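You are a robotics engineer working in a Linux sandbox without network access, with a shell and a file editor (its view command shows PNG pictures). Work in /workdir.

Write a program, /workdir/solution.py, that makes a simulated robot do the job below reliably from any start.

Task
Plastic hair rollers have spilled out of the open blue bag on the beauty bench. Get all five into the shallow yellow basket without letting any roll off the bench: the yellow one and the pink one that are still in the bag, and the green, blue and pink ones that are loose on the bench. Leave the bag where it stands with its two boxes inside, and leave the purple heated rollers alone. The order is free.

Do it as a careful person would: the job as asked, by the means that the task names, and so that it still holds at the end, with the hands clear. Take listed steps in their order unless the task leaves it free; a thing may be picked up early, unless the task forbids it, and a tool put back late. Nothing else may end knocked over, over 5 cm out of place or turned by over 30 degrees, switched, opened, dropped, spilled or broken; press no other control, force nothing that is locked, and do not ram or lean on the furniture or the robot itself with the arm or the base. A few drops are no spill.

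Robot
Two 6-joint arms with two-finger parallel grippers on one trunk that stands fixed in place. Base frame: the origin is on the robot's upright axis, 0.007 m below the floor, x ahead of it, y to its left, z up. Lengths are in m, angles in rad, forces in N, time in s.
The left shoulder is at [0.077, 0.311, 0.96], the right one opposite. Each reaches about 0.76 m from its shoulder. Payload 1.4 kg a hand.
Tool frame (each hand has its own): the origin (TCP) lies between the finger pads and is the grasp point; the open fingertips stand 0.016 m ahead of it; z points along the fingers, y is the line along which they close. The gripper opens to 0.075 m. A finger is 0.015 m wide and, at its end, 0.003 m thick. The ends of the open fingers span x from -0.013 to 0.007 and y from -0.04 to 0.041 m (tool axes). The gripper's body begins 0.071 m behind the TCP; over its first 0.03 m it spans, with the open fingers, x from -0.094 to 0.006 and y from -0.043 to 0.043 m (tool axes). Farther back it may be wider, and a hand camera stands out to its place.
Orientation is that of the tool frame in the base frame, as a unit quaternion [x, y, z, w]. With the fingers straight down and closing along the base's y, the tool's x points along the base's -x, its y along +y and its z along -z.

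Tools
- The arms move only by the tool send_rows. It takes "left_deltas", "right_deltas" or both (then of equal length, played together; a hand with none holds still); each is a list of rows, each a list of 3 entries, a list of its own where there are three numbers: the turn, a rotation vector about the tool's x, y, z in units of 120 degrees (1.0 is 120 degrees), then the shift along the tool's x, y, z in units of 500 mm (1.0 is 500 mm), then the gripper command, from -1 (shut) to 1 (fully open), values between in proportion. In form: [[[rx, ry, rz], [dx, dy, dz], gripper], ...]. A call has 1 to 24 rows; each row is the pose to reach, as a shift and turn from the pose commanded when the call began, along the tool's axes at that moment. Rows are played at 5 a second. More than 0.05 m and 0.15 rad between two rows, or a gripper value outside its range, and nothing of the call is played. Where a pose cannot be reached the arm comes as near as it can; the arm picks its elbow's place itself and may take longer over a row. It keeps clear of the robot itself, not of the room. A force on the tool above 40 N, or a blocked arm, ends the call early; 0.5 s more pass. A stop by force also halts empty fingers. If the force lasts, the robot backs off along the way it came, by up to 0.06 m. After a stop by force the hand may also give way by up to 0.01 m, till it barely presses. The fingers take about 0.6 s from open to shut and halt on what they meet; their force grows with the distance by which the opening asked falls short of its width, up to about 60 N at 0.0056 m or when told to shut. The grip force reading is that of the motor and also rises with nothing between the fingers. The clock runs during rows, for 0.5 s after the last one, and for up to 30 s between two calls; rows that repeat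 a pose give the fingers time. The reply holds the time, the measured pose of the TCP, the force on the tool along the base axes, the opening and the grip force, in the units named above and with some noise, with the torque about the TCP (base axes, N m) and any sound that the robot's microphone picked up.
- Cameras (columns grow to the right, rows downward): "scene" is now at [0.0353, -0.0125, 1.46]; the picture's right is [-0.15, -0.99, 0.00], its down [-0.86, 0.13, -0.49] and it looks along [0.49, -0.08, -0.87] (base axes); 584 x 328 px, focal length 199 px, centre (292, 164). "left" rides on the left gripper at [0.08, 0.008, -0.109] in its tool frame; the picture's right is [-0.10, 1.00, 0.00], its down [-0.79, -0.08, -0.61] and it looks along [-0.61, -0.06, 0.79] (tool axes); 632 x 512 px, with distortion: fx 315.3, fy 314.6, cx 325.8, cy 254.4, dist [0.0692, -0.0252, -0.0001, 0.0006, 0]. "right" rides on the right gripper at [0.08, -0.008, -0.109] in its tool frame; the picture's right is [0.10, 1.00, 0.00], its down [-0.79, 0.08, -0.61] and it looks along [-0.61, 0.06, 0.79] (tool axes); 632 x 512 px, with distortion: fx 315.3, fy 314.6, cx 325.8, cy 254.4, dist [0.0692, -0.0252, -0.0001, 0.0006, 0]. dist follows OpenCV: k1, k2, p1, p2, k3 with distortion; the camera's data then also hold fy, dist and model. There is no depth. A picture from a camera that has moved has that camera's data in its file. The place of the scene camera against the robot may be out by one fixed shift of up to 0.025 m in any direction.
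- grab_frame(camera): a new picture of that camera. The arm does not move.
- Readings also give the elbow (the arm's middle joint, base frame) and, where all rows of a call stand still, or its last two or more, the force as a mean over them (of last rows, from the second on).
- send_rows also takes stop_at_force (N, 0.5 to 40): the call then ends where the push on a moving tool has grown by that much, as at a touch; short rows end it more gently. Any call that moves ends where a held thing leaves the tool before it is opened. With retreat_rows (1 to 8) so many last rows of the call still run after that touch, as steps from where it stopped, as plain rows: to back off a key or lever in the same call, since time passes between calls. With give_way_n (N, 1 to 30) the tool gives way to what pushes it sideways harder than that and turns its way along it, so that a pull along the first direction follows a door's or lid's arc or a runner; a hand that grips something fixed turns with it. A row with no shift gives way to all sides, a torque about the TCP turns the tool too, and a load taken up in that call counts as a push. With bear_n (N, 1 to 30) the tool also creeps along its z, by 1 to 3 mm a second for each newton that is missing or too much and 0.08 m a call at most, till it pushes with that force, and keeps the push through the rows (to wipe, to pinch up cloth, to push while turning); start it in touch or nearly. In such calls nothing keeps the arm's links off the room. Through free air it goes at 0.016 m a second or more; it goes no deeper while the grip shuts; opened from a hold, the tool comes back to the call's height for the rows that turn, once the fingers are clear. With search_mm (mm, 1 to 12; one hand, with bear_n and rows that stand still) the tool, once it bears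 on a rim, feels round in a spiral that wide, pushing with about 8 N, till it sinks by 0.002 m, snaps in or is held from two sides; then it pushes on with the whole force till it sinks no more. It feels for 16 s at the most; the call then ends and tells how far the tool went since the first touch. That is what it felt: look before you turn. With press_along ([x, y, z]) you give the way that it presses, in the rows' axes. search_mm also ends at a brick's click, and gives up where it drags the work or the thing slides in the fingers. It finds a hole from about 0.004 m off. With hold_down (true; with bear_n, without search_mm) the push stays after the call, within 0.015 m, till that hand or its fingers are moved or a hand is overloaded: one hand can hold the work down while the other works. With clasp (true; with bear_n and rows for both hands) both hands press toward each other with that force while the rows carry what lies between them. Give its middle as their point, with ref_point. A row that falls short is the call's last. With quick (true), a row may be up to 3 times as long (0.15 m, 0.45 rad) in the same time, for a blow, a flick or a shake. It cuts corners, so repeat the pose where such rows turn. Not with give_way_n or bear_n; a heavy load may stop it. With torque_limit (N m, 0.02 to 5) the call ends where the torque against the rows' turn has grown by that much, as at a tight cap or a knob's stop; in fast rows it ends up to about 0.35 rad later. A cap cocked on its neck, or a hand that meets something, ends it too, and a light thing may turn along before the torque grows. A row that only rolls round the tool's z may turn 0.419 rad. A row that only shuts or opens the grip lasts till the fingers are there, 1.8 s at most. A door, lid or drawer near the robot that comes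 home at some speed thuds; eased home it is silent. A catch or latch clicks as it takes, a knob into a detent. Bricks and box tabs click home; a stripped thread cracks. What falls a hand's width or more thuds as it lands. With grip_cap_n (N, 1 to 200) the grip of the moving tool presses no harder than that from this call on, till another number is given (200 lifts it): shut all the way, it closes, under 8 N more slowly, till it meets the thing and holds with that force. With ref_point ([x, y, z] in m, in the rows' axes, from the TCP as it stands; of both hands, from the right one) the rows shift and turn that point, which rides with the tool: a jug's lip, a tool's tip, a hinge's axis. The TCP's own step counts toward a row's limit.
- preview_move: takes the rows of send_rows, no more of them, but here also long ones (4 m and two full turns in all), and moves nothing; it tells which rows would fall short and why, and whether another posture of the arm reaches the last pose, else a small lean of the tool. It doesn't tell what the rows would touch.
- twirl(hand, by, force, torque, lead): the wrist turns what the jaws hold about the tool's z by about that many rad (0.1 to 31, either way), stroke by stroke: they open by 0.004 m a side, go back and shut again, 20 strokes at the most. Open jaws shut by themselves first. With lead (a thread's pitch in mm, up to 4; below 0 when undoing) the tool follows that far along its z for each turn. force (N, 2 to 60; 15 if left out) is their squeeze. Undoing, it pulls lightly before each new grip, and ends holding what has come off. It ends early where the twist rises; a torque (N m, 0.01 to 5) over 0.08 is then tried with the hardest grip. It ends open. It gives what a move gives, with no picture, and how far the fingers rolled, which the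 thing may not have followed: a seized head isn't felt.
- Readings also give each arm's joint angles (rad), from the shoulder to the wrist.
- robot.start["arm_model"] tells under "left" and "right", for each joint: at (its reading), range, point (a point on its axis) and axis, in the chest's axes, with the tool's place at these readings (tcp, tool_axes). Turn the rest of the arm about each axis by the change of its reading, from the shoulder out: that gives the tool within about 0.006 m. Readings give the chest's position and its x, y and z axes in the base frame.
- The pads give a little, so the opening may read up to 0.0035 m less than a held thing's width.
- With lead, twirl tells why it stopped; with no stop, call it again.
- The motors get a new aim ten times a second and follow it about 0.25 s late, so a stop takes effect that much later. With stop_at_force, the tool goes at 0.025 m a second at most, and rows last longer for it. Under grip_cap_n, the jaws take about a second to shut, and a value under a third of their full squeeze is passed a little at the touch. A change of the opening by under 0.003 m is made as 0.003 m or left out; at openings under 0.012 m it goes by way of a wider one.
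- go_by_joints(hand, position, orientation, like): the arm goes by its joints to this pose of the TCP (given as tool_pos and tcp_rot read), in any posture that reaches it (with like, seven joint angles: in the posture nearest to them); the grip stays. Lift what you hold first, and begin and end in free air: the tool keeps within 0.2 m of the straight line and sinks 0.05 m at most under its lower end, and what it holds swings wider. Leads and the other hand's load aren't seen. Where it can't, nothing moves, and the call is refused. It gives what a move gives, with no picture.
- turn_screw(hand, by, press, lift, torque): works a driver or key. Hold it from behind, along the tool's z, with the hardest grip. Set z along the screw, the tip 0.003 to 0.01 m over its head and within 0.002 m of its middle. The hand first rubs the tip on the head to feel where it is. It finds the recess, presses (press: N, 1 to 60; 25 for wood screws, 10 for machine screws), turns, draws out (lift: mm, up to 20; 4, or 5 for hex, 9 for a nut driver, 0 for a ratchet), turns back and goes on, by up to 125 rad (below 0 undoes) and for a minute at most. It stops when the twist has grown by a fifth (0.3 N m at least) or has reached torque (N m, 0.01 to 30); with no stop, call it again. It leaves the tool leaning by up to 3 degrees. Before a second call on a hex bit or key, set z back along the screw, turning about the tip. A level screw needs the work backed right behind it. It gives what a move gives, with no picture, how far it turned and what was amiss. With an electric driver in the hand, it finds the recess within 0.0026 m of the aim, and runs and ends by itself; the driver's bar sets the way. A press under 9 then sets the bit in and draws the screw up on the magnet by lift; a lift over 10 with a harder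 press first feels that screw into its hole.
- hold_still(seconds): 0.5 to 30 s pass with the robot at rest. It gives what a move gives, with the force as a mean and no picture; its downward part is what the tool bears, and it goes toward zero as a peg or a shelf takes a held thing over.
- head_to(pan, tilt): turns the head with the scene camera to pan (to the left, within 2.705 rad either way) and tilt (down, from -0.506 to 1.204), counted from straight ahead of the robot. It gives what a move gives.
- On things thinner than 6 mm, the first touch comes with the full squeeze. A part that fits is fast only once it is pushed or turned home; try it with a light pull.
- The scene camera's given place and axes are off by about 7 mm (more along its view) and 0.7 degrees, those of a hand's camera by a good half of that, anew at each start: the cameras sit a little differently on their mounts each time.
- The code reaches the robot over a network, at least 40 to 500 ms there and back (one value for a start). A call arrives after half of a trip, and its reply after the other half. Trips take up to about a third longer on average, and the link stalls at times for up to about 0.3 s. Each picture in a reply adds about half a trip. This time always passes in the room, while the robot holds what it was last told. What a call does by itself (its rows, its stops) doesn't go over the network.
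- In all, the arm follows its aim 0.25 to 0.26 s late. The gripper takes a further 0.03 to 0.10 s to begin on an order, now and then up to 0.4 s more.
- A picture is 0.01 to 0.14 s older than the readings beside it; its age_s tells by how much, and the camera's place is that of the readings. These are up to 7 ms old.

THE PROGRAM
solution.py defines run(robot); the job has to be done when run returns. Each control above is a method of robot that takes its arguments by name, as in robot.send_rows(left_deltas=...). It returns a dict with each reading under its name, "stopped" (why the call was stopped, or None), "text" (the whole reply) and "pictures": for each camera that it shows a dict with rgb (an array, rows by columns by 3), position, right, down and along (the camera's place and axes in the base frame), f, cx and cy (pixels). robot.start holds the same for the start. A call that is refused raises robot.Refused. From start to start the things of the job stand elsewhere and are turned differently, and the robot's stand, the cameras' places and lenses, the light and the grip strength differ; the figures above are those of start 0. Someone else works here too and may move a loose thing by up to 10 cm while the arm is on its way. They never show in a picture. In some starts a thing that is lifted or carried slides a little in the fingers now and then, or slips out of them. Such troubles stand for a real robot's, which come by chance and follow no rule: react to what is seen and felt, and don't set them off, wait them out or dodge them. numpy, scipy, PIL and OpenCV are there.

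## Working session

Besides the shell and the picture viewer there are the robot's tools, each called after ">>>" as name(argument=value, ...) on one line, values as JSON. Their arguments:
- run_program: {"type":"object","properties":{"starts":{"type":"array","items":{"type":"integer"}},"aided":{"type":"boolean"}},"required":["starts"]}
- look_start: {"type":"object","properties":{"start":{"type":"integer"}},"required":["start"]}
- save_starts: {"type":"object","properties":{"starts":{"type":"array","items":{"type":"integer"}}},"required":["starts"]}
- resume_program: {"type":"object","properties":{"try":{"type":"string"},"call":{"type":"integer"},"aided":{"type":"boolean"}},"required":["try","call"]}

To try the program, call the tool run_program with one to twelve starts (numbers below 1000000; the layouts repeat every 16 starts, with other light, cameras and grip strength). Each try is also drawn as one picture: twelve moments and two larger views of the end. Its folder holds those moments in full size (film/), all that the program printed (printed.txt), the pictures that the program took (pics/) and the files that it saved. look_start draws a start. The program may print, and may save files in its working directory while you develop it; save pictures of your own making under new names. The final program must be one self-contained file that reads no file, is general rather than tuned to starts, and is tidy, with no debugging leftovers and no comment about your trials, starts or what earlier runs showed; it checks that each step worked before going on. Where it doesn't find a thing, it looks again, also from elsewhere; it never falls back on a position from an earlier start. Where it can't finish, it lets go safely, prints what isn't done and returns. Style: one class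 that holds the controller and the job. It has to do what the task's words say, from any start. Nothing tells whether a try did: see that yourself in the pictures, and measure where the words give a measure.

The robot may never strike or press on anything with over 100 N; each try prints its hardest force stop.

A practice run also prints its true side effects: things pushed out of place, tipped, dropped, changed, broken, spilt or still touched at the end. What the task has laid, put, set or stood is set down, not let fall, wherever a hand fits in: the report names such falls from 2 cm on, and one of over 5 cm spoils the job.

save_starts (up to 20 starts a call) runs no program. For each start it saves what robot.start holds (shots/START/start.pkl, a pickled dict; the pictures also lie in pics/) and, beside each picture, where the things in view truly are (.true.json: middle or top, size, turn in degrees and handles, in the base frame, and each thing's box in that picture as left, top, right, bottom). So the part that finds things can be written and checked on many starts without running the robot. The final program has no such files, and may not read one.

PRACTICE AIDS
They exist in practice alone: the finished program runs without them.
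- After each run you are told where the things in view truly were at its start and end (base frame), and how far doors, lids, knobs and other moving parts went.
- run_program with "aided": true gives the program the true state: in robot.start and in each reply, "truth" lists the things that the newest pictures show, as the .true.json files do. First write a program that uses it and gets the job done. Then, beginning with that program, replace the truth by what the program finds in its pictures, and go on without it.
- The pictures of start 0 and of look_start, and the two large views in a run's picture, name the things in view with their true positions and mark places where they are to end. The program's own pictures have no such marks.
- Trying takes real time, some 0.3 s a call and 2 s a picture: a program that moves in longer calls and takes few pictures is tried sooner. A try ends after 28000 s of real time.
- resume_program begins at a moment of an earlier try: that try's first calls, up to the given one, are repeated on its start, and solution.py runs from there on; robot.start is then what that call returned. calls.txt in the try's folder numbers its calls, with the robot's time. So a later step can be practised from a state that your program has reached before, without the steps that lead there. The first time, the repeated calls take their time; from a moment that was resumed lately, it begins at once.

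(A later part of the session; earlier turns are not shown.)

```bash
cd /workdir && wc -l core.py dev/debug.py && cat core.py
```

```text
  936 core.py
   57 dev/debug.py
  993 total
"""Puts the five plastic hair rollers into the yellow basket.

The rollers, the basket and the bag are found by fitting their outlines to coloured areas of the
pictures. A Kalman filter joins these fits and so also learns the height of the bench and the errors
of the head camera and of both arms. Grasps, spots in the basket and the ways between them are chosen
by the clearance of a model of the hand. Places are in the base frame, with z counted from the bench top.
"""
from itertools import product
from types import SimpleNamespace as Record

import cv2
import numpy as np
from scipy.spatial import cKDTree
from scipy.spatial.transform import Rotation

UP = np.array([0.0, 0.0, 1.0])
DEG = np.pi / 180
JOINTS = [0, 1, 3, 4, 5, 6]
FULL_OPEN = 0.075
GRIP_N = 15
RADIUS, HALF = 0.016, 0.03
BASKET_FLOOR = 0.003
STAND_OFF = 0.065
# Half length, half width, corner radius and height of the rim.
BASKET = (0.1095, 0.0746, 0.02, 0.05)
BAG = (0.135, 0.075, 0.04, 0.0724)
# Hue from, hue to, saturation from, saturation to.
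COLOURS = {
    "pink": (335, 370, 0.24, 0.62),
    "green": (75, 140, 0.28, 1.0),
    "blue": (185, 220, 0.22, 1.0),
    "yellow": (36, 56, 0.52, 0.78),
    "basket": (31, 50, 0.68, 1.0),
    "bag": (220, 245, 0.36, 1.0),
    "boxes": (100, 160, 0.3, 1.0),
    "handle": (215, 290, 0.08, 0.36),
    "bench": (24, 46, 0.15, 0.5),
}
# Cross sections of a finger from its tip back: tool z, least tool x, thickness.
FINGER = np.array([[0.016, -0.008, 0.003], [-0.006, -0.027, 0.008], [-0.031, -0.050, 0.016],
                   [-0.048, -0.072, 0.023], [-0.060, -0.095, 0.027], [-0.085, -0.095, 0.027]])


def turn(vector):
    return Rotation.from_rotvec(vector).as_matrix()


def turn_of(matrix):
    return Rotation.from_matrix(matrix).as_rotvec()


def length(vectors):
    return np.sqrt(np.sum(np.square(vectors), axis=-1))


def unit(vectors):
    return vectors / (length(vectors)[..., None] + 1e-12)


def grid(*axes):
    return np.stack(np.meshgrid(*axes, indexing="ij"), -1).reshape(-1, len(axes))


def attitude(heading, tilt):
    """Tool axes with level jaws, the fingers tilted from straight down toward the heading."""
    angles = np.stack(np.broadcast_arrays(heading, np.pi - tilt), -1)
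    return Rotation.from_euler("ZY", angles).as_matrix()


def ring(half_x, half_y, corner, z, count=32):
    a = (np.arange(count) + 0.5) * 2 * np.pi / count
    return np.c_[np.sign(np.cos(a)) * (half_x - corner) + corner * np.cos(a),
                 np.sign(np.sin(a)) * (half_y - corner) + corner * np.sin(a), np.full(count, z)]


def corner_distance(a, b):
    """Signed distance to the region where both a and b are negative."""
    return np.hypot(np.maximum(a, 0), np.maximum(b, 0)) + np.minimum(np.maximum(a, b), 0)


def outside(vessel, points):
    """Level distance by which points lie outside the rim of the basket or bag."""
    half_x, half_y, corner, _ = vessel.size
    local = np.abs((points - vessel.centre) @ vessel.axes)
    return corner_distance(local[..., 0] - half_x + corner, local[..., 1] - half_y + corner) - corner


def project(view, points):
    x = (points - view.eye) @ view.axes.T
    x = x[..., :2] / np.maximum(x[..., 2:], 0.01)
    r2 = np.minimum(np.sum(x * x, -1, keepdims=True), 2.5)
    return x * (1 + view.dist[0] * r2 + view.dist[1] * r2 * r2) * view.focal + view.middle


def sample(image, pixels, border=0):
    """Image values at an array of pixels, rows by columns by 2."""
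    parts = np.array_split(pixels.astype(np.float32), 1 + len(pixels) // 30000)
    return np.concatenate([cv2.remap(image, p, None, cv2.INTER_LINEAR, borderValue=border) for p in parts])


def fill_hull(image, pixels):
    cv2.fillConvexPoly(image, cv2.convexHull(np.round(pixels).astype(np.int32)), 1)
    return image


class RollerJob:
    def __init__(self, robot):
        self.robot = robot
        self.reading = robot.start
        self.state, self.cov = np.zeros(0), np.zeros((0, 0))
        self.bench = self.add_state([0.03])
        self.state[self.bench] = 0.78
        self.head = self.add_state([0.012] * 3 + [0.012] * 3)
        self.arms = [self.make_arm("left", 1), self.make_arm("right", -1)]
        self.basket = self.make_thing("basket", "basket", size=BASKET,
                                      shape=np.r_[ring(*BASKET), ring(0.1064, 0.071, 0.017, 0.001)])
        self.bag = self.make_thing("bag", "bag", size=BAG, shape=np.r_[ring(*BAG), ring(0.133, 0.073, 0.039, 0.003)])
        tube = np.vstack([ring(r, r, r, end * z) for r, z in ((0.0157, 0.0285), (0.0138, 0.0304)) for end in (-1, 1)])
        self.rollers = [
            self.make_thing(f"{colour} roller from the {origin}", colour, shape=tube, origin=origin,
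                            placed=False, failures=0)
            for colour, origin in (("pink", "bag"), ("yellow", "bag"),
                                   ("green", "bench"), ("blue", "bench"), ("pink", "bench"))]
        t = np.linspace(0, np.pi, 60)
        tall = np.c_[0.034 * np.cos(t) + 0.055 * (1 - 2 * t / np.pi), np.full(60, -0.0295), 0.065 + 0.12 * np.sin(t)]
        short = np.c_[0.054 * np.cos(t), np.full(60, 0.05), 0.065 + 0.084 * np.sin(t)]
        self.handles = [(cKDTree(tall), 0.0145), (cKDTree(short), 0.012)]
        self.clutter = None
        self.lookalikes = []

    def add_state(self, sigmas):
        index = len(self.state) + np.arange(len(sigmas))
        self.state = np.r_[self.state, np.zeros(len(sigmas))]
        self.cov = np.pad(self.cov, (0, len(sigmas)))
        self.cov[index, index] = np.square(sigmas)
        return index

    def make_thing(self, name, colour, **more):
        return Record(name=name, colour=colour, centre=None, axes=None, index=self.add_state([1.0] * 6), **more)

    def make_arm(self, name, sign):
        model = {key: np.array(value) for key, value in self.reading["arm_model"][name].items()}
        chest = np.array(self.reading["chest position"])
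        arm = Record(name=name, sign=sign, at=model["at"][JOINTS], limits=model["range"][JOINTS],
                     points=model["point"][JOINTS] + chest, hinges=unit(model["axis"][JOINTS]),
                     tcp=model["tcp"] + chest, tool=model["tool_axes"].T,
                     shift=self.add_state([0.006] * 3), play=self.add_state(np.array([1.5, 1.5, 1.5, 3, 2, 3]) * DEG),
                     opening=FULL_OPEN, held=None, parked=False, surveyed=False, lens_error=None)
        tcp, _, joints, _ = self.forward(arm, [0, 0, 0, 0, np.pi / 2, 0])
        arm.base = np.r_[joints[0, :2], joints[1, 2]]
        arm.links = np.diff(joints[:5], axis=0)
        arm.hand = np.array([tcp[0] - joints[5, 0], 0, tcp[2] - joints[4, 2]])
        place, axes = self.read_pose(arm)
        picture = self.reading["pictures"][name]
        arm.lens = (picture["position"] - place) @ axes
        arm.lens_axes = np.array([picture["right"], picture["down"], picture["along"]]) @ axes
        return arm

    # Kinematics

    @staticmethod
    def forward(arm, angles):
        """Tool place and axes, and the joints' points and axes, at these joint angles."""
        axes, shift, points, hinges = np.eye(3), np.zeros(3), [], []
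        for point, hinge, step in zip(arm.points, arm.hinges, turn(arm.hinges * (angles - arm.at)[:, None])):
            points.append(axes @ point + shift)
            hinges.append(axes @ hinge)
            shift, axes = shift + axes @ (point - step @ point), axes @ step
        return axes @ arm.tcp + shift, axes @ arm.tool, np.array(points), np.array(hinges)

    def inverse(self, arm, places, axes):
        """Joint readings at which the tool truly has these poses, and the spare length of the arm."""
        wrist = places + self.state[self.bench] * UP - self.state[arm.shift] - axes @ arm.hand - arm.base
        swing = np.arctan2(wrist[:, 1], wrist[:, 0])
        local = turn(-swing[:, None] * UP) @ axes
        pitch = np.arctan2(local[:, 0, 2], local[:, 2, 2]) % (2 * np.pi)
        yaw, roll = -np.arcsin(local[:, 1, 2].clip(-1, 1)), np.arctan2(local[:, 1, 0], local[:, 1, 1])
        out = length(wrist[:, :2]) - arm.links[0, 0] - arm.links[3, 2] * np.sin(pitch)
        up = wrist[:, 2] - arm.links[3, 2] * np.cos(pitch)
        upper, fore = length(arm.links[1:3])
        bend = np.arccos(((out ** 2 + up ** 2 - upper ** 2 - fore ** 2) / (2 * upper * fore)).clip(-1, 1))
        shoulder = np.arctan2(out, up) - np.arctan2(fore * np.sin(bend), upper + fore * np.cos(bend))
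        elbow = bend + np.arctan2(-arm.links[2, 0], arm.links[2, 2])
        angles = np.c_[-arm.sign * swing, shoulder, elbow, pitch - shoulder - elbow,
                       np.pi / 2 - arm.sign * yaw, -arm.sign * roll]
        return angles - self.state[arm.play], upper + fore - np.hypot(out, up)

    def reaches(self, arm, places, axes, margin=1.0):
        angles, spare = self.inverse(arm, places, axes)
        slack = np.minimum(angles - arm.limits[:, 0], arm.limits[:, 1] - angles).min(1)
        return (slack > 0.06 * margin) & (spare > 0.012 * margin)

    def joint_angles(self, arm):
        return np.array(self.reading[arm.name + "_joint angles"])[JOINTS]

    def read_pose(self, arm):
        return (np.array(self.reading[arm.name + "_tool_pos"]),
                Rotation.from_quat(self.reading[arm.name + "_tcp_rot"]).as_matrix())

    def pose(self, arm, read=None):
        """Where the tool truly is, by the errors learnt so far."""
        place, axes = read or self.read_pose(arm)
        angles = self.joint_angles(arm)
        told, true = self.forward(arm, angles), self.forward(arm, angles + self.state[arm.play])
        return (place + true[0] - told[0] + self.state[arm.shift] - self.state[self.bench] * UP,
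                turn(turn_of(true[1] @ told[1].T @ axes)))

    def width(self, arm):
        return self.reading[arm.name + "_width"]

    # Pictures

    def take_view(self, arm=None):
        """A new picture of a hand's camera, or of the head's, with its colour masks."""
        camera = arm.name if arm else "scene"
        view = self.make_view(self.robot.grab_frame(camera=camera)["pictures"][camera], arm)
        if arm and arm.lens_error is None:
            self.find_fingertips(view)
        self.find_colours(view)
        view.covered = np.zeros(view.rgb.shape[:2], np.float32)
        if arm:
            for finger in self.finger_sections(self.width(arm), FINGER[:, 0], 2):
                for k in range(len(FINGER) - 1):
                    fill_hull(view.covered, project(view, finger[k:k + 2].reshape(-1, 3) @ view.tool.T + view.tcp))
            body = grid([-0.095, 0.006], [-0.05, 0.05], [-0.062, -0.14])
            fill_hull(view.covered, project(view, body @ view.tool.T + view.tcp))
            view.covered = cv2.dilate(view.covered, np.ones((7, 7)))
        return view

    def make_view(self, picture, arm):
        view = Record(arm=arm, told_eye=np.array(picture["position"]),
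                      told_axes=np.array([picture["right"], picture["down"], picture["along"]]),
                      focal=np.array([picture["f"], picture.get("fy", picture["f"])]),
                      middle=np.array([picture["cx"], picture["cy"]]), dist=picture.get("dist", (0, 0)),
                      rgb=cv2.GaussianBlur(picture["rgb"].astype(np.float32) / 255, (0, 0), 0.9 if arm else 0.5))
        self.place_view(view)
        return view

    def place_view(self, view):
        """Gives the view the camera's true place and axes, by the errors learnt so far."""
        arm = view.arm
        if arm:
            axes = view.told_axes.T @ arm.lens_axes
            view.tcp, view.tool = self.pose(arm, (view.told_eye - axes @ arm.lens, axes))
            view.eye = view.tcp + view.tool @ (arm.lens + (0 if arm.lens_error is None else arm.lens_error))
            view.axes = arm.lens_axes @ view.tool.T
        else:
            view.eye = view.told_eye + self.state[self.head[:3]] - self.state[self.bench] * UP
            view.axes = view.told_axes @ turn(self.state[self.head[3:]]).T

    def find_fingertips(self, view):
        """Learns from the fingertips in the picture how the camera sits on its mount."""
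        side = self.width(view.arm) / 2 + 0.0025
        tips = np.array([[0.005, -side, 0.016], [0.005, side, 0.016]]) @ view.tool.T + view.tcp
        grey = np.median(view.rgb[450:500, 200:450], axis=(0, 1)) + 1e-3
        _, saturation, value = cv2.split(cv2.cvtColor(view.rgb * (grey[1] / grey), cv2.COLOR_RGB2HSV))
        dark = cv2.morphologyEx(np.uint8((saturation < 0.17) & (value < 0.42)), cv2.MORPH_OPEN, np.ones((3, 3)))
        expected, found = project(view, tips), []
        for left, top in expected.astype(int) - (45, 22):
            count, labels, stats, _ = cv2.connectedComponentsWithStats(dark[top:top + 100, left:left + 90])
            if count < 2:
                return
            rows, columns = np.nonzero(labels == 1 + stats[1:, cv2.CC_STAT_AREA].argmax())
            found.append([left + columns[rows < rows.min() + 6].mean(), top + rows.min()])
        slope = np.stack([(project(view, tips - 1e-4 * axis) - expected).ravel() / 1e-4 for axis in view.tool.T], 1)
        miss = (found - expected).ravel()
        error = np.linalg.lstsq(slope, miss, rcond=None)[0]
        if length(slope @ error - miss) < 4 and length(error) < 0.014:
            view.arm.lens_error = error
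            self.place_view(view)

    @staticmethod
    def find_colours(view):
        """Balances the picture on the beige bench top and makes a mask for each colour."""
        top = grid(np.arange(0.4, 0.8, 0.01), np.arange(-0.7, 0.7, 0.01), [0.0])
        pixels = sample(view.rgb, project(view, top[None]))[0] + 1e-3
        ratio = pixels / pixels[:, 1:2]
        beige = (np.abs(ratio - [1.2, 1, 0.8]) < [0.22, 1, 0.2]).all(1) & (pixels[:, 1] > 0.3)
        if beige.sum() > 30:
            gain = [1.17, 1, 0.78] / np.median(ratio[beige], 0) * 0.5 / np.median(pixels[beige, 1])
            view.rgb = view.rgb * np.float32(gain)
        hue, saturation, value = cv2.split(cv2.cvtColor(view.rgb, cv2.COLOR_RGB2HSV))
        view.masks = {
            name: np.float32(((hue - low) % 360 < high - low) & (saturation > pale) & (saturation <= deep)
                             & (value > (0.26 if name == "bench" else 0.08)))
            for name, (low, high, pale, deep) in COLOURS.items()}

    def hidden(self, view, points):
        """Which points (rows by columns by 3) are out of the picture or behind the hand or a wall."""
        hidden = sample(view.covered, project(view, points), 1) > 0.5
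        rays = view.eye - points
        for vessel in (self.basket, self.bag):
            if vessel.centre is not None:
                share = ((vessel.size[3] - points[..., 2:]) / np.maximum(rays[..., 2:], 1e-6)).clip(0, 1)
                hidden |= (outside(vessel, points) < 0) != (outside(vessel, points + share * rays) < 0)
        return hidden

    # Fitting outlines
< truncated lines 303-654 >
... places = roller.centre + 0.014 * axis - short[:, None] * ahead
            span = np.full(len(tilt), 2 * RADIUS)
            cost = ((tilt - 34 * DEG) / 0.35) ** 2 + 150 * (0.064 - opening) + 200 * short
        else:
            quarter, skew, tilt, along, extra = grid(np.arange(4), np.array([-10, 0, 10]) * DEG, np.arange(-18, 51, 4) * DEG,
                                                     [-0.014, 0, 0.014], [0.028, 0.014]).T
            heading = np.arctan2(axis[1], axis[0]) + quarter * np.pi / 2 + skew
            by_ends = quarter % 2
            span = np.where(by_ends, 2 * HALF, 2 * RADIUS)
            opening = np.minimum(span + extra, FULL_OPEN)
            places = roller.centre + (along * (1 - by_ends))[:, None] * axis + 0.006 * UP
            cost = ((tilt - 18 * DEG) / 0.35) ** 2 + (skew / 0.12) ** 2 + 5 * by_ends + 80 * np.abs(along) + 150 * (0.028 - extra)
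        cost += 4 * (1 - np.cos(heading - bearing))
        axes = attitude(heading, tilt)
        back = self.stand_off(axes)
        able = np.all([self.reaches(arm, places + shift, axes) for shift in (0, back, 0.02 * UP)], 0)
        room = np.full(len(cost), -1.0)
        for width in np.unique(opening[able]):
            k = able & (opening == width)
            room[k] = np.min([self.clearance(arm, places[k] + share * back[k], axes[k], width, but=roller)
                              for share in (0, 0.3, 0.65, 1)], 0)
        cost += self.tightness(room)
        best = {}
        for k in np.argsort(cost):
            if room[k] > 0.001 and tilt[k] not in best:
                best[tilt[k]] = Record(arm=arm, roller=roller, offset=places[k] - roller.centre, axes=axes[k], tilt=tilt[k],
                                       opening=opening[k], span=span[k], cost=cost[k], room=room[k])
        return list(best.values())

    def plan_spot(self, arm, held, tilt):
        """The best pose of the hand, at this tilt, for setting the held roller down in the basket."""
        x, y, swivel = grid(np.linspace(-0.075, 0.075, 11), np.linspace(-0.04, 0.04, 7), np.arange(-45, 46, 15) * DEG).T
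        spots = self.basket.centre + np.c_[x, y, 0 * x] @ self.basket.axes.T
        axes = attitude(self.bearing(arm, spots) + swivel, tilt)
        upright = min(abs(axes[0, 2] @ held.axes[:, 2]), 1.0)
        spots[:, 2] = BASKET_FLOOR + HALF * upright + RADIUS * np.sqrt(1 - upright ** 2)
        places = spots - axes @ held.centre
        able = self.reaches(arm, places, axes) & self.reaches(arm, places + 0.075 * UP, axes)
        if not able.any():
            return None
        spots, places, axes, swivel = spots[able], places[able], axes[able], swivel[able]
        room = np.min([self.clearance(arm, places + rise * UP, axes, held.span + 0.014, held.roller, held)
                       for rise in (0, 0.03)], 0)
        cost = self.tightness(room) + 4 * (1 - np.cos(swivel))
        for waiting in self.known(self.rollers, but=held.roller):
            if not waiting.placed:  # leave the near spots to those that follow
                base = min((a.base for a in self.arms), key=lambda b: length(b - waiting.centre))
                cost += 8 * (length((self.basket.centre - base)[:2]) + 0.08 - length((spots - base)[:, :2]))
        k = cost.argmin()
        return Record(local=(places[k] - self.basket.centre) @ self.basket.axes, axes=axes[k], room=room[k])

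    def choose_spot(self, arm):
        """A spot for the held roller, which should stand or lie there as flat as there is room for."""
        tilts = np.arange(-10, 69, 2) * DEG
        lean = np.arccos(np.abs(attitude(0, tilts)[:, 2] @ arm.held.axes[:, 2]).clip(0, 1))
        wobble = np.minimum(np.minimum(lean, np.pi / 2 - lean) / (4 * DEG), 4) ** 2
        best, least, tried = None, np.inf, []
        for k in np.argsort(wobble):
            if wobble[k] + 1 < least and all(abs(k - j) > 2 for j in tried):
                tried.append(k)
                spot = self.plan_spot(arm, arm.held, tilts[k])
                if spot and spot.room > 0 and wobble[k] + self.tightness(spot.room) < least:
                    best, least = spot, wobble[k] + self.tightness(spot.room)
        return best

    def choose_grasp(self, roller):
        """The best grasp, of either arm, from which the roller can also be set down in the basket."""
        grasps = [grasp for arm in self.arms for grasp in self.plan_grasps(arm, roller)]
        for grasp in grasps:
            grasp.cost += 15 * length(roller.centre[:2] - grasp.arm.base[:2])
        best, least = None, np.inf
        for grasp in sorted(grasps, key=lambda g: g.cost):
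            if grasp.cost + 1 < least:
                held = Record(roller=roller, centre=-grasp.offset @ grasp.axes, axes=grasp.axes.T @ roller.axes, span=grasp.span)
                spot = self.plan_spot(grasp.arm, held, grasp.tilt)
                cost = grasp.cost + (min(self.tightness(spot.room), 20) if spot else 20)
                if cost < least:
                    best, least = grasp, cost
        return best

    @staticmethod
    def interpolate(poses, step):
        """Poses along straight lines through the given ones, without the first."""
        places, axes = [], []
        for (start, start_axes), (end, end_axes) in zip(poses, poses[1:]):
            swing = turn_of(end_axes @ start_axes.T)
            count = int(np.ceil(max(length(end - start) / step, length(swing) / (4 * step)) - 1e-6))
            for share in np.arange(1, count + 1) / max(count, 1):
                places.append(start + share * (end - start))
                axes.append(turn(share * swing) @ start_axes)
        return np.array(places or [poses[-1][0]]), np.array(axes or [poses[-1][1]])

    def plan_way(self, arm, goal):
        """Poses that lead clear of everything to the goal, no higher and no farther round than is needed."""
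        ends = [self.pose(arm), goal]
        opening = max(self.width(arm), arm.opening)
        at_ends = self.clearance(arm, *map(np.array, zip(*ends)), opening, held=arm.held)
        lowest = min(place[2] for place, _ in ends)
        detours = product(np.arange(0, 0.25, 0.02), (0, 0.025, 0.05, 0.09, 0.15), (0, 0.2, 0.45))
        best, most = None, -np.inf
        for rise, back, lean in sorted(detours, key=lambda d: d[0] + 1.5 * d[1] + 0.1 * d[2]):
            way = [(place + UP * max(lowest + rise - place[2], 0) - back * unit((place - arm.base) * [1, 1, 0]),
                    axes @ turn([0, -lean, 0])) for place, axes in ends] + [goal]
            places, axes = self.interpolate(ends[:1] + way, 0.015)
            if self.reaches(arm, places, axes, 0.2).all():
                wanted = np.min([room - 0.002 + 0.2 * length(places - place) for room, (place, _) in zip(at_ends, ends)], 0)
                spare = np.min(self.clearance(arm, places, axes, opening, held=arm.held) - np.minimum(wanted, 0.02))
                if spare > most:
                    best, most = way, spare
                if spare >= 0:
                    break
        return best if most > -0.012 else None

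    # Moving

    def send(self, arm, rows):
        """Plays rows of (turn, shift) in the tool's axes; False where the call was cut short."""
        grip = float(2 * arm.opening / FULL_OPEN - 1)
        rows = [[(spin / (120 * DEG)).tolist(), (shift / 0.5).tolist(), grip] for spin, shift in rows]
        self.reading = self.robot.send_rows(**{arm.name + "_deltas": rows}, grip_cap_n=GRIP_N)
        return not self.reading["stopped"]

    def follow(self, arm, poses, step=0.03):
        """Moves the tool through these poses; False where it was stopped."""
        start = self.pose(arm)
        places, axes = self.interpolate([start] + poses, step)
        angles = self.inverse(arm, np.r_[[start[0]], places], np.r_[[start[1]], axes])[0]
        aims = [self.forward(arm, row)[:2] for row in angles]
        arm.parked = False
        self.cov[arm.shift, arm.shift] += 0.0005 ** 2 + (0.012 * length(places[-1] - start[0])) ** 2
        self.cov[arm.play, arm.play] += 0.001 ** 2 + (0.008 * (angles[-1] - angles[0])) ** 2
        for first in range(0, len(aims) - 1, 23):
            origin, frame = aims[first]
            rows = [(turn_of(frame.T @ a), (p - origin) @ frame) for p, a in aims[first + 1:first + 24]]
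            if not self.send(arm, rows + rows[-1:]):
                return False
        return True

    def travel(self, arm, place, axes):
        way = self.plan_way(arm, (place, axes))
        return way is not None and self.follow(arm, way)

    def ease_to(self, arm, place, axes, tolerance=0.002):
        """Moves slowly and straight to a pose and makes up for what the soft joints leave over."""
        for _ in range(3):
            if length(self.pose(arm)[0] - place) > tolerance and not self.follow(arm, [(place, axes)], 0.012):
                return False
        return length(self.pose(arm)[0] - place) < 0.008

    def set_jaws(self, arm, opening):
        arm.opening = min(opening, FULL_OPEN)
        self.send(arm, [(np.zeros(3), np.zeros(3))] * 2)

    def park(self, arm):
        """Takes the arm to its side of the trunk, out of the head's view."""
        if arm.parked:
            return
        height = 1.03 - self.state[self.bench][0]
        rest = np.array([0.17, 0.52 * arm.sign, height]), attitude(55 * DEG * arm.sign, 20 * DEG)
        if self.clutter is None or not self.travel(arm, *rest):
            place, axes = self.pose(arm)
            clear = np.array([min(place[0], 0.22), place[1], height]), attitude(self.bearing(arm, place), 20 * DEG)
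            self.follow(arm, [clear, rest] if place[2] < height - 0.05 else [rest])
        arm.parked = True

    # The job

    def survey(self, arm):
        """Learns the arm's errors from a look at the basket and its surroundings from well above."""
        for swivel in (0, 0.2, -0.2):
            if not arm.surveyed:
                middle = self.basket.centre + [0, 0.08 * arm.sign, 0]
                axes = attitude(self.bearing(arm, middle) + swivel, 26 * DEG)
                if self.travel(arm, middle - 0.3 * attitude(self.bearing(arm, middle), 30 * DEG)[:, 2], axes):
                    arm.surveyed = self.look(arm, self.basket)
        return arm.surveyed

    def holds(self, arm):
        return arm.held is not None and abs(self.width(arm) - arm.held.span + 0.001) < 0.007

    def pick(self, grasp):
        """Takes the roller; False where it isn't in the hand afterwards."""
        arm, roller, axes = grasp.arm, grasp.roller, grasp.axes
        planned, axis = roller.centre, roller.axes[:, 2]
        above = planned + grasp.offset + self.stand_off(axes)
        arm.opening = grasp.opening
        if not self.travel(arm, above, axes):
            return False
        for leeway in (0.015, 0.012):
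            if not self.look(arm, roller):
                roller.centre = None
                break
            moved = length(roller.centre - planned) > leeway or abs(axis @ roller.axes[:, 2]) < np.cos(12 * DEG)
            planned = roller.centre
            if moved or not self.ease_to(arm, planned + grasp.offset, axes):
                break
        else:
            self.set_jaws(arm, 0)
            place, axes = self.pose(arm)
            arm.held = Record(roller=roller, centre=(roller.centre - place) @ axes * [1, 0, 1],
                              axes=axes.T @ roller.axes, span=grasp.span)
            if self.holds(arm):
                roller.centre = None
                self.follow(arm, [(place + 0.02 * UP, axes)], 0.012)
                return self.holds(arm)
            arm.held = None
            self.set_jaws(arm, grasp.opening)
        self.follow(arm, [(above, grasp.axes)])
        return False

    def deliver(self, arm):
        """Carries the held roller to a free spot in the basket and sets it down there."""
        for _ in range(4):
            spot = self.choose_spot(arm)
            if spot is None:
                return False
            planned = self.basket.centre + self.basket.axes @ spot.local
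            if not (self.travel(arm, planned + 0.075 * UP, spot.axes) and self.holds(arm)):
                return False
            if not self.look(arm, self.basket):
                continue
            place = self.basket.centre + self.basket.axes @ spot.local
            if length(place - planned) < 0.015:
                return self.set_down(arm, place, spot.axes, BASKET_FLOOR)
        return False

    def set_down(self, arm, place, axes, floor):
        """Lowers the held roller onto a floor, lets go and lifts the hand clear."""
        held, roller = arm.held, arm.held.roller
        lowest = np.min((roller.shape @ held.axes.T + held.centre) @ axes[2])
        place = np.r_[place[:2], floor - lowest]
        self.ease_to(arm, place + 0.008 * UP, axes, 0.003)
        if self.holds(arm):
            self.follow(arm, [(place, axes)], 0.004)
        if not self.holds(arm):
            return False
        place, now = self.pose(arm)
        self.set_jaws(arm, held.span + 0.016)
        arm.held = None
        self.assume(roller, place + now @ held.centre, now @ held.axes, [0.004, 0.004, 0.003, 0.08, 0.08, 0.2])
        roller.placed = True
        self.follow(arm, [(place + 0.06 * UP, axes)], 0.015)
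        return True

    def fetch(self, roller):
        """One attempt at bringing a roller into the basket."""
        grasp = self.choose_grasp(roller)
        if grasp and not grasp.arm.surveyed:
            self.survey(grasp.arm)
            grasp = self.choose_grasp(roller)
        if grasp is None:
            return False
        arm = grasp.arm
        if self.pick(grasp) and self.deliver(arm):
            if roller.colour != "yellow":
                self.look(arm, roller)
            return True
        if arm.held:
            arm.held = None
            self.set_jaws(arm, grasp.opening)
        return False

    def run(self):
        for arm in self.arms:
            self.find_fingertips(self.make_view(self.reading["pictures"][arm.name], arm))
        for _ in range(6):
            if not self.look_over_bench():
                continue
            for roller in self.known(self.rollers):
                roller.placed = outside(self.basket, roller.centre) < -0.008
            if all(roller.placed for roller in self.rollers):
                print("All five rollers are in the basket.")
                return
            while True:
                waiting = [r for r in self.known(self.rollers) if not r.placed and r.failures < 5]
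                if not waiting:
                    break
                roller = min(waiting, key=lambda r: (r.failures // 2, r.origin, r.colour == "yellow", r.centre[0]))
                if not self.fetch(roller):
                    roller.failures += 1
                    if roller.centre is None:
                        break
        print("Not in the basket:", ", ".join(r.name for r in self.rollers if not r.placed))


def run(robot):
    RollerJob(robot).run()
```

```bash
cd /workdir && cat dev/debug.py dev/t5.py && ls runs dev
```

```text
import pickle, time, traceback
class Tap:
    def __init__(s, robot): s.r = robot; s.start = robot.start; s.Refused = robot.Refused; s.log = []; s.truth = []
    def __getattr__(s, name):
        def call(**kw):
            o = getattr(s.r, name)(**kw); s.log.append((name, kw, o))
            if o.get('truth') and name == 'grab_frame': s.truth = o['truth']
            if o.get('stopped'): print('   STOP', len(s.log), o['stopped'])
            for k in o:
                if 'sound' in k or 'heard' in k: print('   SOUND', len(s.log), o[k])
            return o
        return call
def mm(v): return None if v is None else np.round(np.array(v) * 1000, 1).tolist()
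def trace(job):
    tap = job.robot
    def wrap(name, fmt):
        f = getattr(job, name, None)
        if f is None: return
        def g(*a, **k):
            t = time.process_time(); r = f(*a, **k); m = fmt(r, *a, **k)
            if m is not None: print(f'[{len(tap.log)} t{job.reading["time_s"]} cpu{time.process_time() - t:.1f}] {name}', m)
            return r
        setattr(job, name, g)
    def err(th):
        nm = {'basket': 'peg basket', 'bag': 'baby bag'}.get(th.name, 'hair roller')
        T = [np.array(t.get('centre', t.get('top'))) for t in tap.truth if t['name'] == nm]
        if not T or th.centre is None: return ''
        e = min((th.centre + job.state[0] * UP - t for t in T), key=length)
        return ' err' + str(mm(e if nm == 'hair roller' else e[:2]))
    def desc(th): return f'{th.name[:22]} {mm(th.centre)}' + (f' az{th.axes[2, 2]:.2f}' if th.centre is not None else '') + err(th)
    got = []
    def ab(r, v, th, fit): got.append(f'{th.colour}:{fit.quality:.2f}' + ('' if r else '!'))
    def flush(): m = ' '.join(got); got.clear(); return m
    def hd(a): return round(float(np.degrees(np.arctan2(-a[0, 1], a[1, 1]))))
    wrap('absorb', ab)
    wrap('look', lambda r, arm, th, *a, **k: f'{arm.name} {bool(r)} {desc(th)} | {flush()} bench {job.state[0]:.4f}')
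    wrap('look_over_bench', lambda r, *a, **k: f'{r} {flush()} bench {job.state[0]:.4f}' + ''.join('\n      ' + desc(t) for t in [job.basket, job.bag] + job.rollers))
    wrap('seek_roller', lambda r, v, th, *a, **k: f'{r} {desc(th)}' if v.arm or job.clutter is not None else None)
    wrap('seek_vessel', lambda r, v, th: f'{r} {desc(th)}' if v.arm or job.clutter is not None else None)
    wrap('check_hold', lambda r, v: f'{r} {mm(v.arm.held.centre)} axis {np.round(v.tool @ v.arm.held.axes[:, 2], 2)}')
    wrap('find_fingertips', lambda r, v: f'{v.arm.name} {mm(v.arm.lens_error)}')
    wrap('choose_grasp', lambda g, ro: f'== {ro.name} ' + ('None' if g is None else f'{g.arm.name} head {hd(g.axes)} tilt {g.tilt / DEG:.0f} open {g.opening:.3f} off {mm(g.offset)} room {mm(g.room)}'))
    wrap('choose_spot', lambda s, arm, *a: 'None' if s is None else f'{mm(s.local)} head {hd(s.axes)} tilt {np.degrees(np.arccos(-s.axes[2, 2])):.0f} room {mm(s.room)}')
    wrap('plan_way', lambda w, *a: 'None' if w is None else None)
    wrap('follow', lambda r, arm, poses, *a, **k: f'{r} {[np.round(p * 1000).astype(int).tolist() for p, _ in poses]} miss {mm(job.pose(arm)[0] - poses[-1][0])} F {job.reading[arm.name + "_contact_force"]} w {job.width(arm)}')
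    wrap('set_jaws', lambda r, arm, o: f'{o:.3f} -> {job.width(arm)} {job.reading[arm.name + "_finger_force"]}N')
    wrap('fetch', lambda r, ro: f'{ro.name} {r}')
def run(robot):
    tap = Tap(robot)
    try:
        job = RollerJob(tap); trace(job); job.run()
    except Exception:
        print(traceback.format_exc())
    finally:
        pickle.dump((robot.start, tap.log), open('log.pkl', 'wb'))
import sys,pickle,glob,time; sys.path.insert(0,'.')
from solution import *
class Fake:
    Refused=Exception
    def __init__(s,st,log): s.start=st; s.l=log
    def send_rows(s,**k): return s.l[0][3]
    head_to=send_rows
    def grab_frame(s,camera): return s.l[0][2]
for d in sorted(glob.glob('runs/004_*')):
    st,log=pickle.load(open(d+'/log.pkl','rb')); print(d)
    job=RollerJob(Tap(Fake(st,log))); job.park=lambda a:None; trace(job); job.look_over_bench(); print(len(job.clutter.data))
    for r in job.rollers: job.choose_grasp(r)
dev:
a.png
akin.py
b.png
col.py
cs.py
debug.py
g.py
kin.py
mont.py
sc0.png
sc1.png
t1.py
t2.py
t3.py
t4.py
t5.py
tr.py
v.py
views.pkl
vis.py

runs:
002_start0
004_start0
004_start11
004_start13
004_start16
004_start3
004_start33
004_start46
004_start8
```

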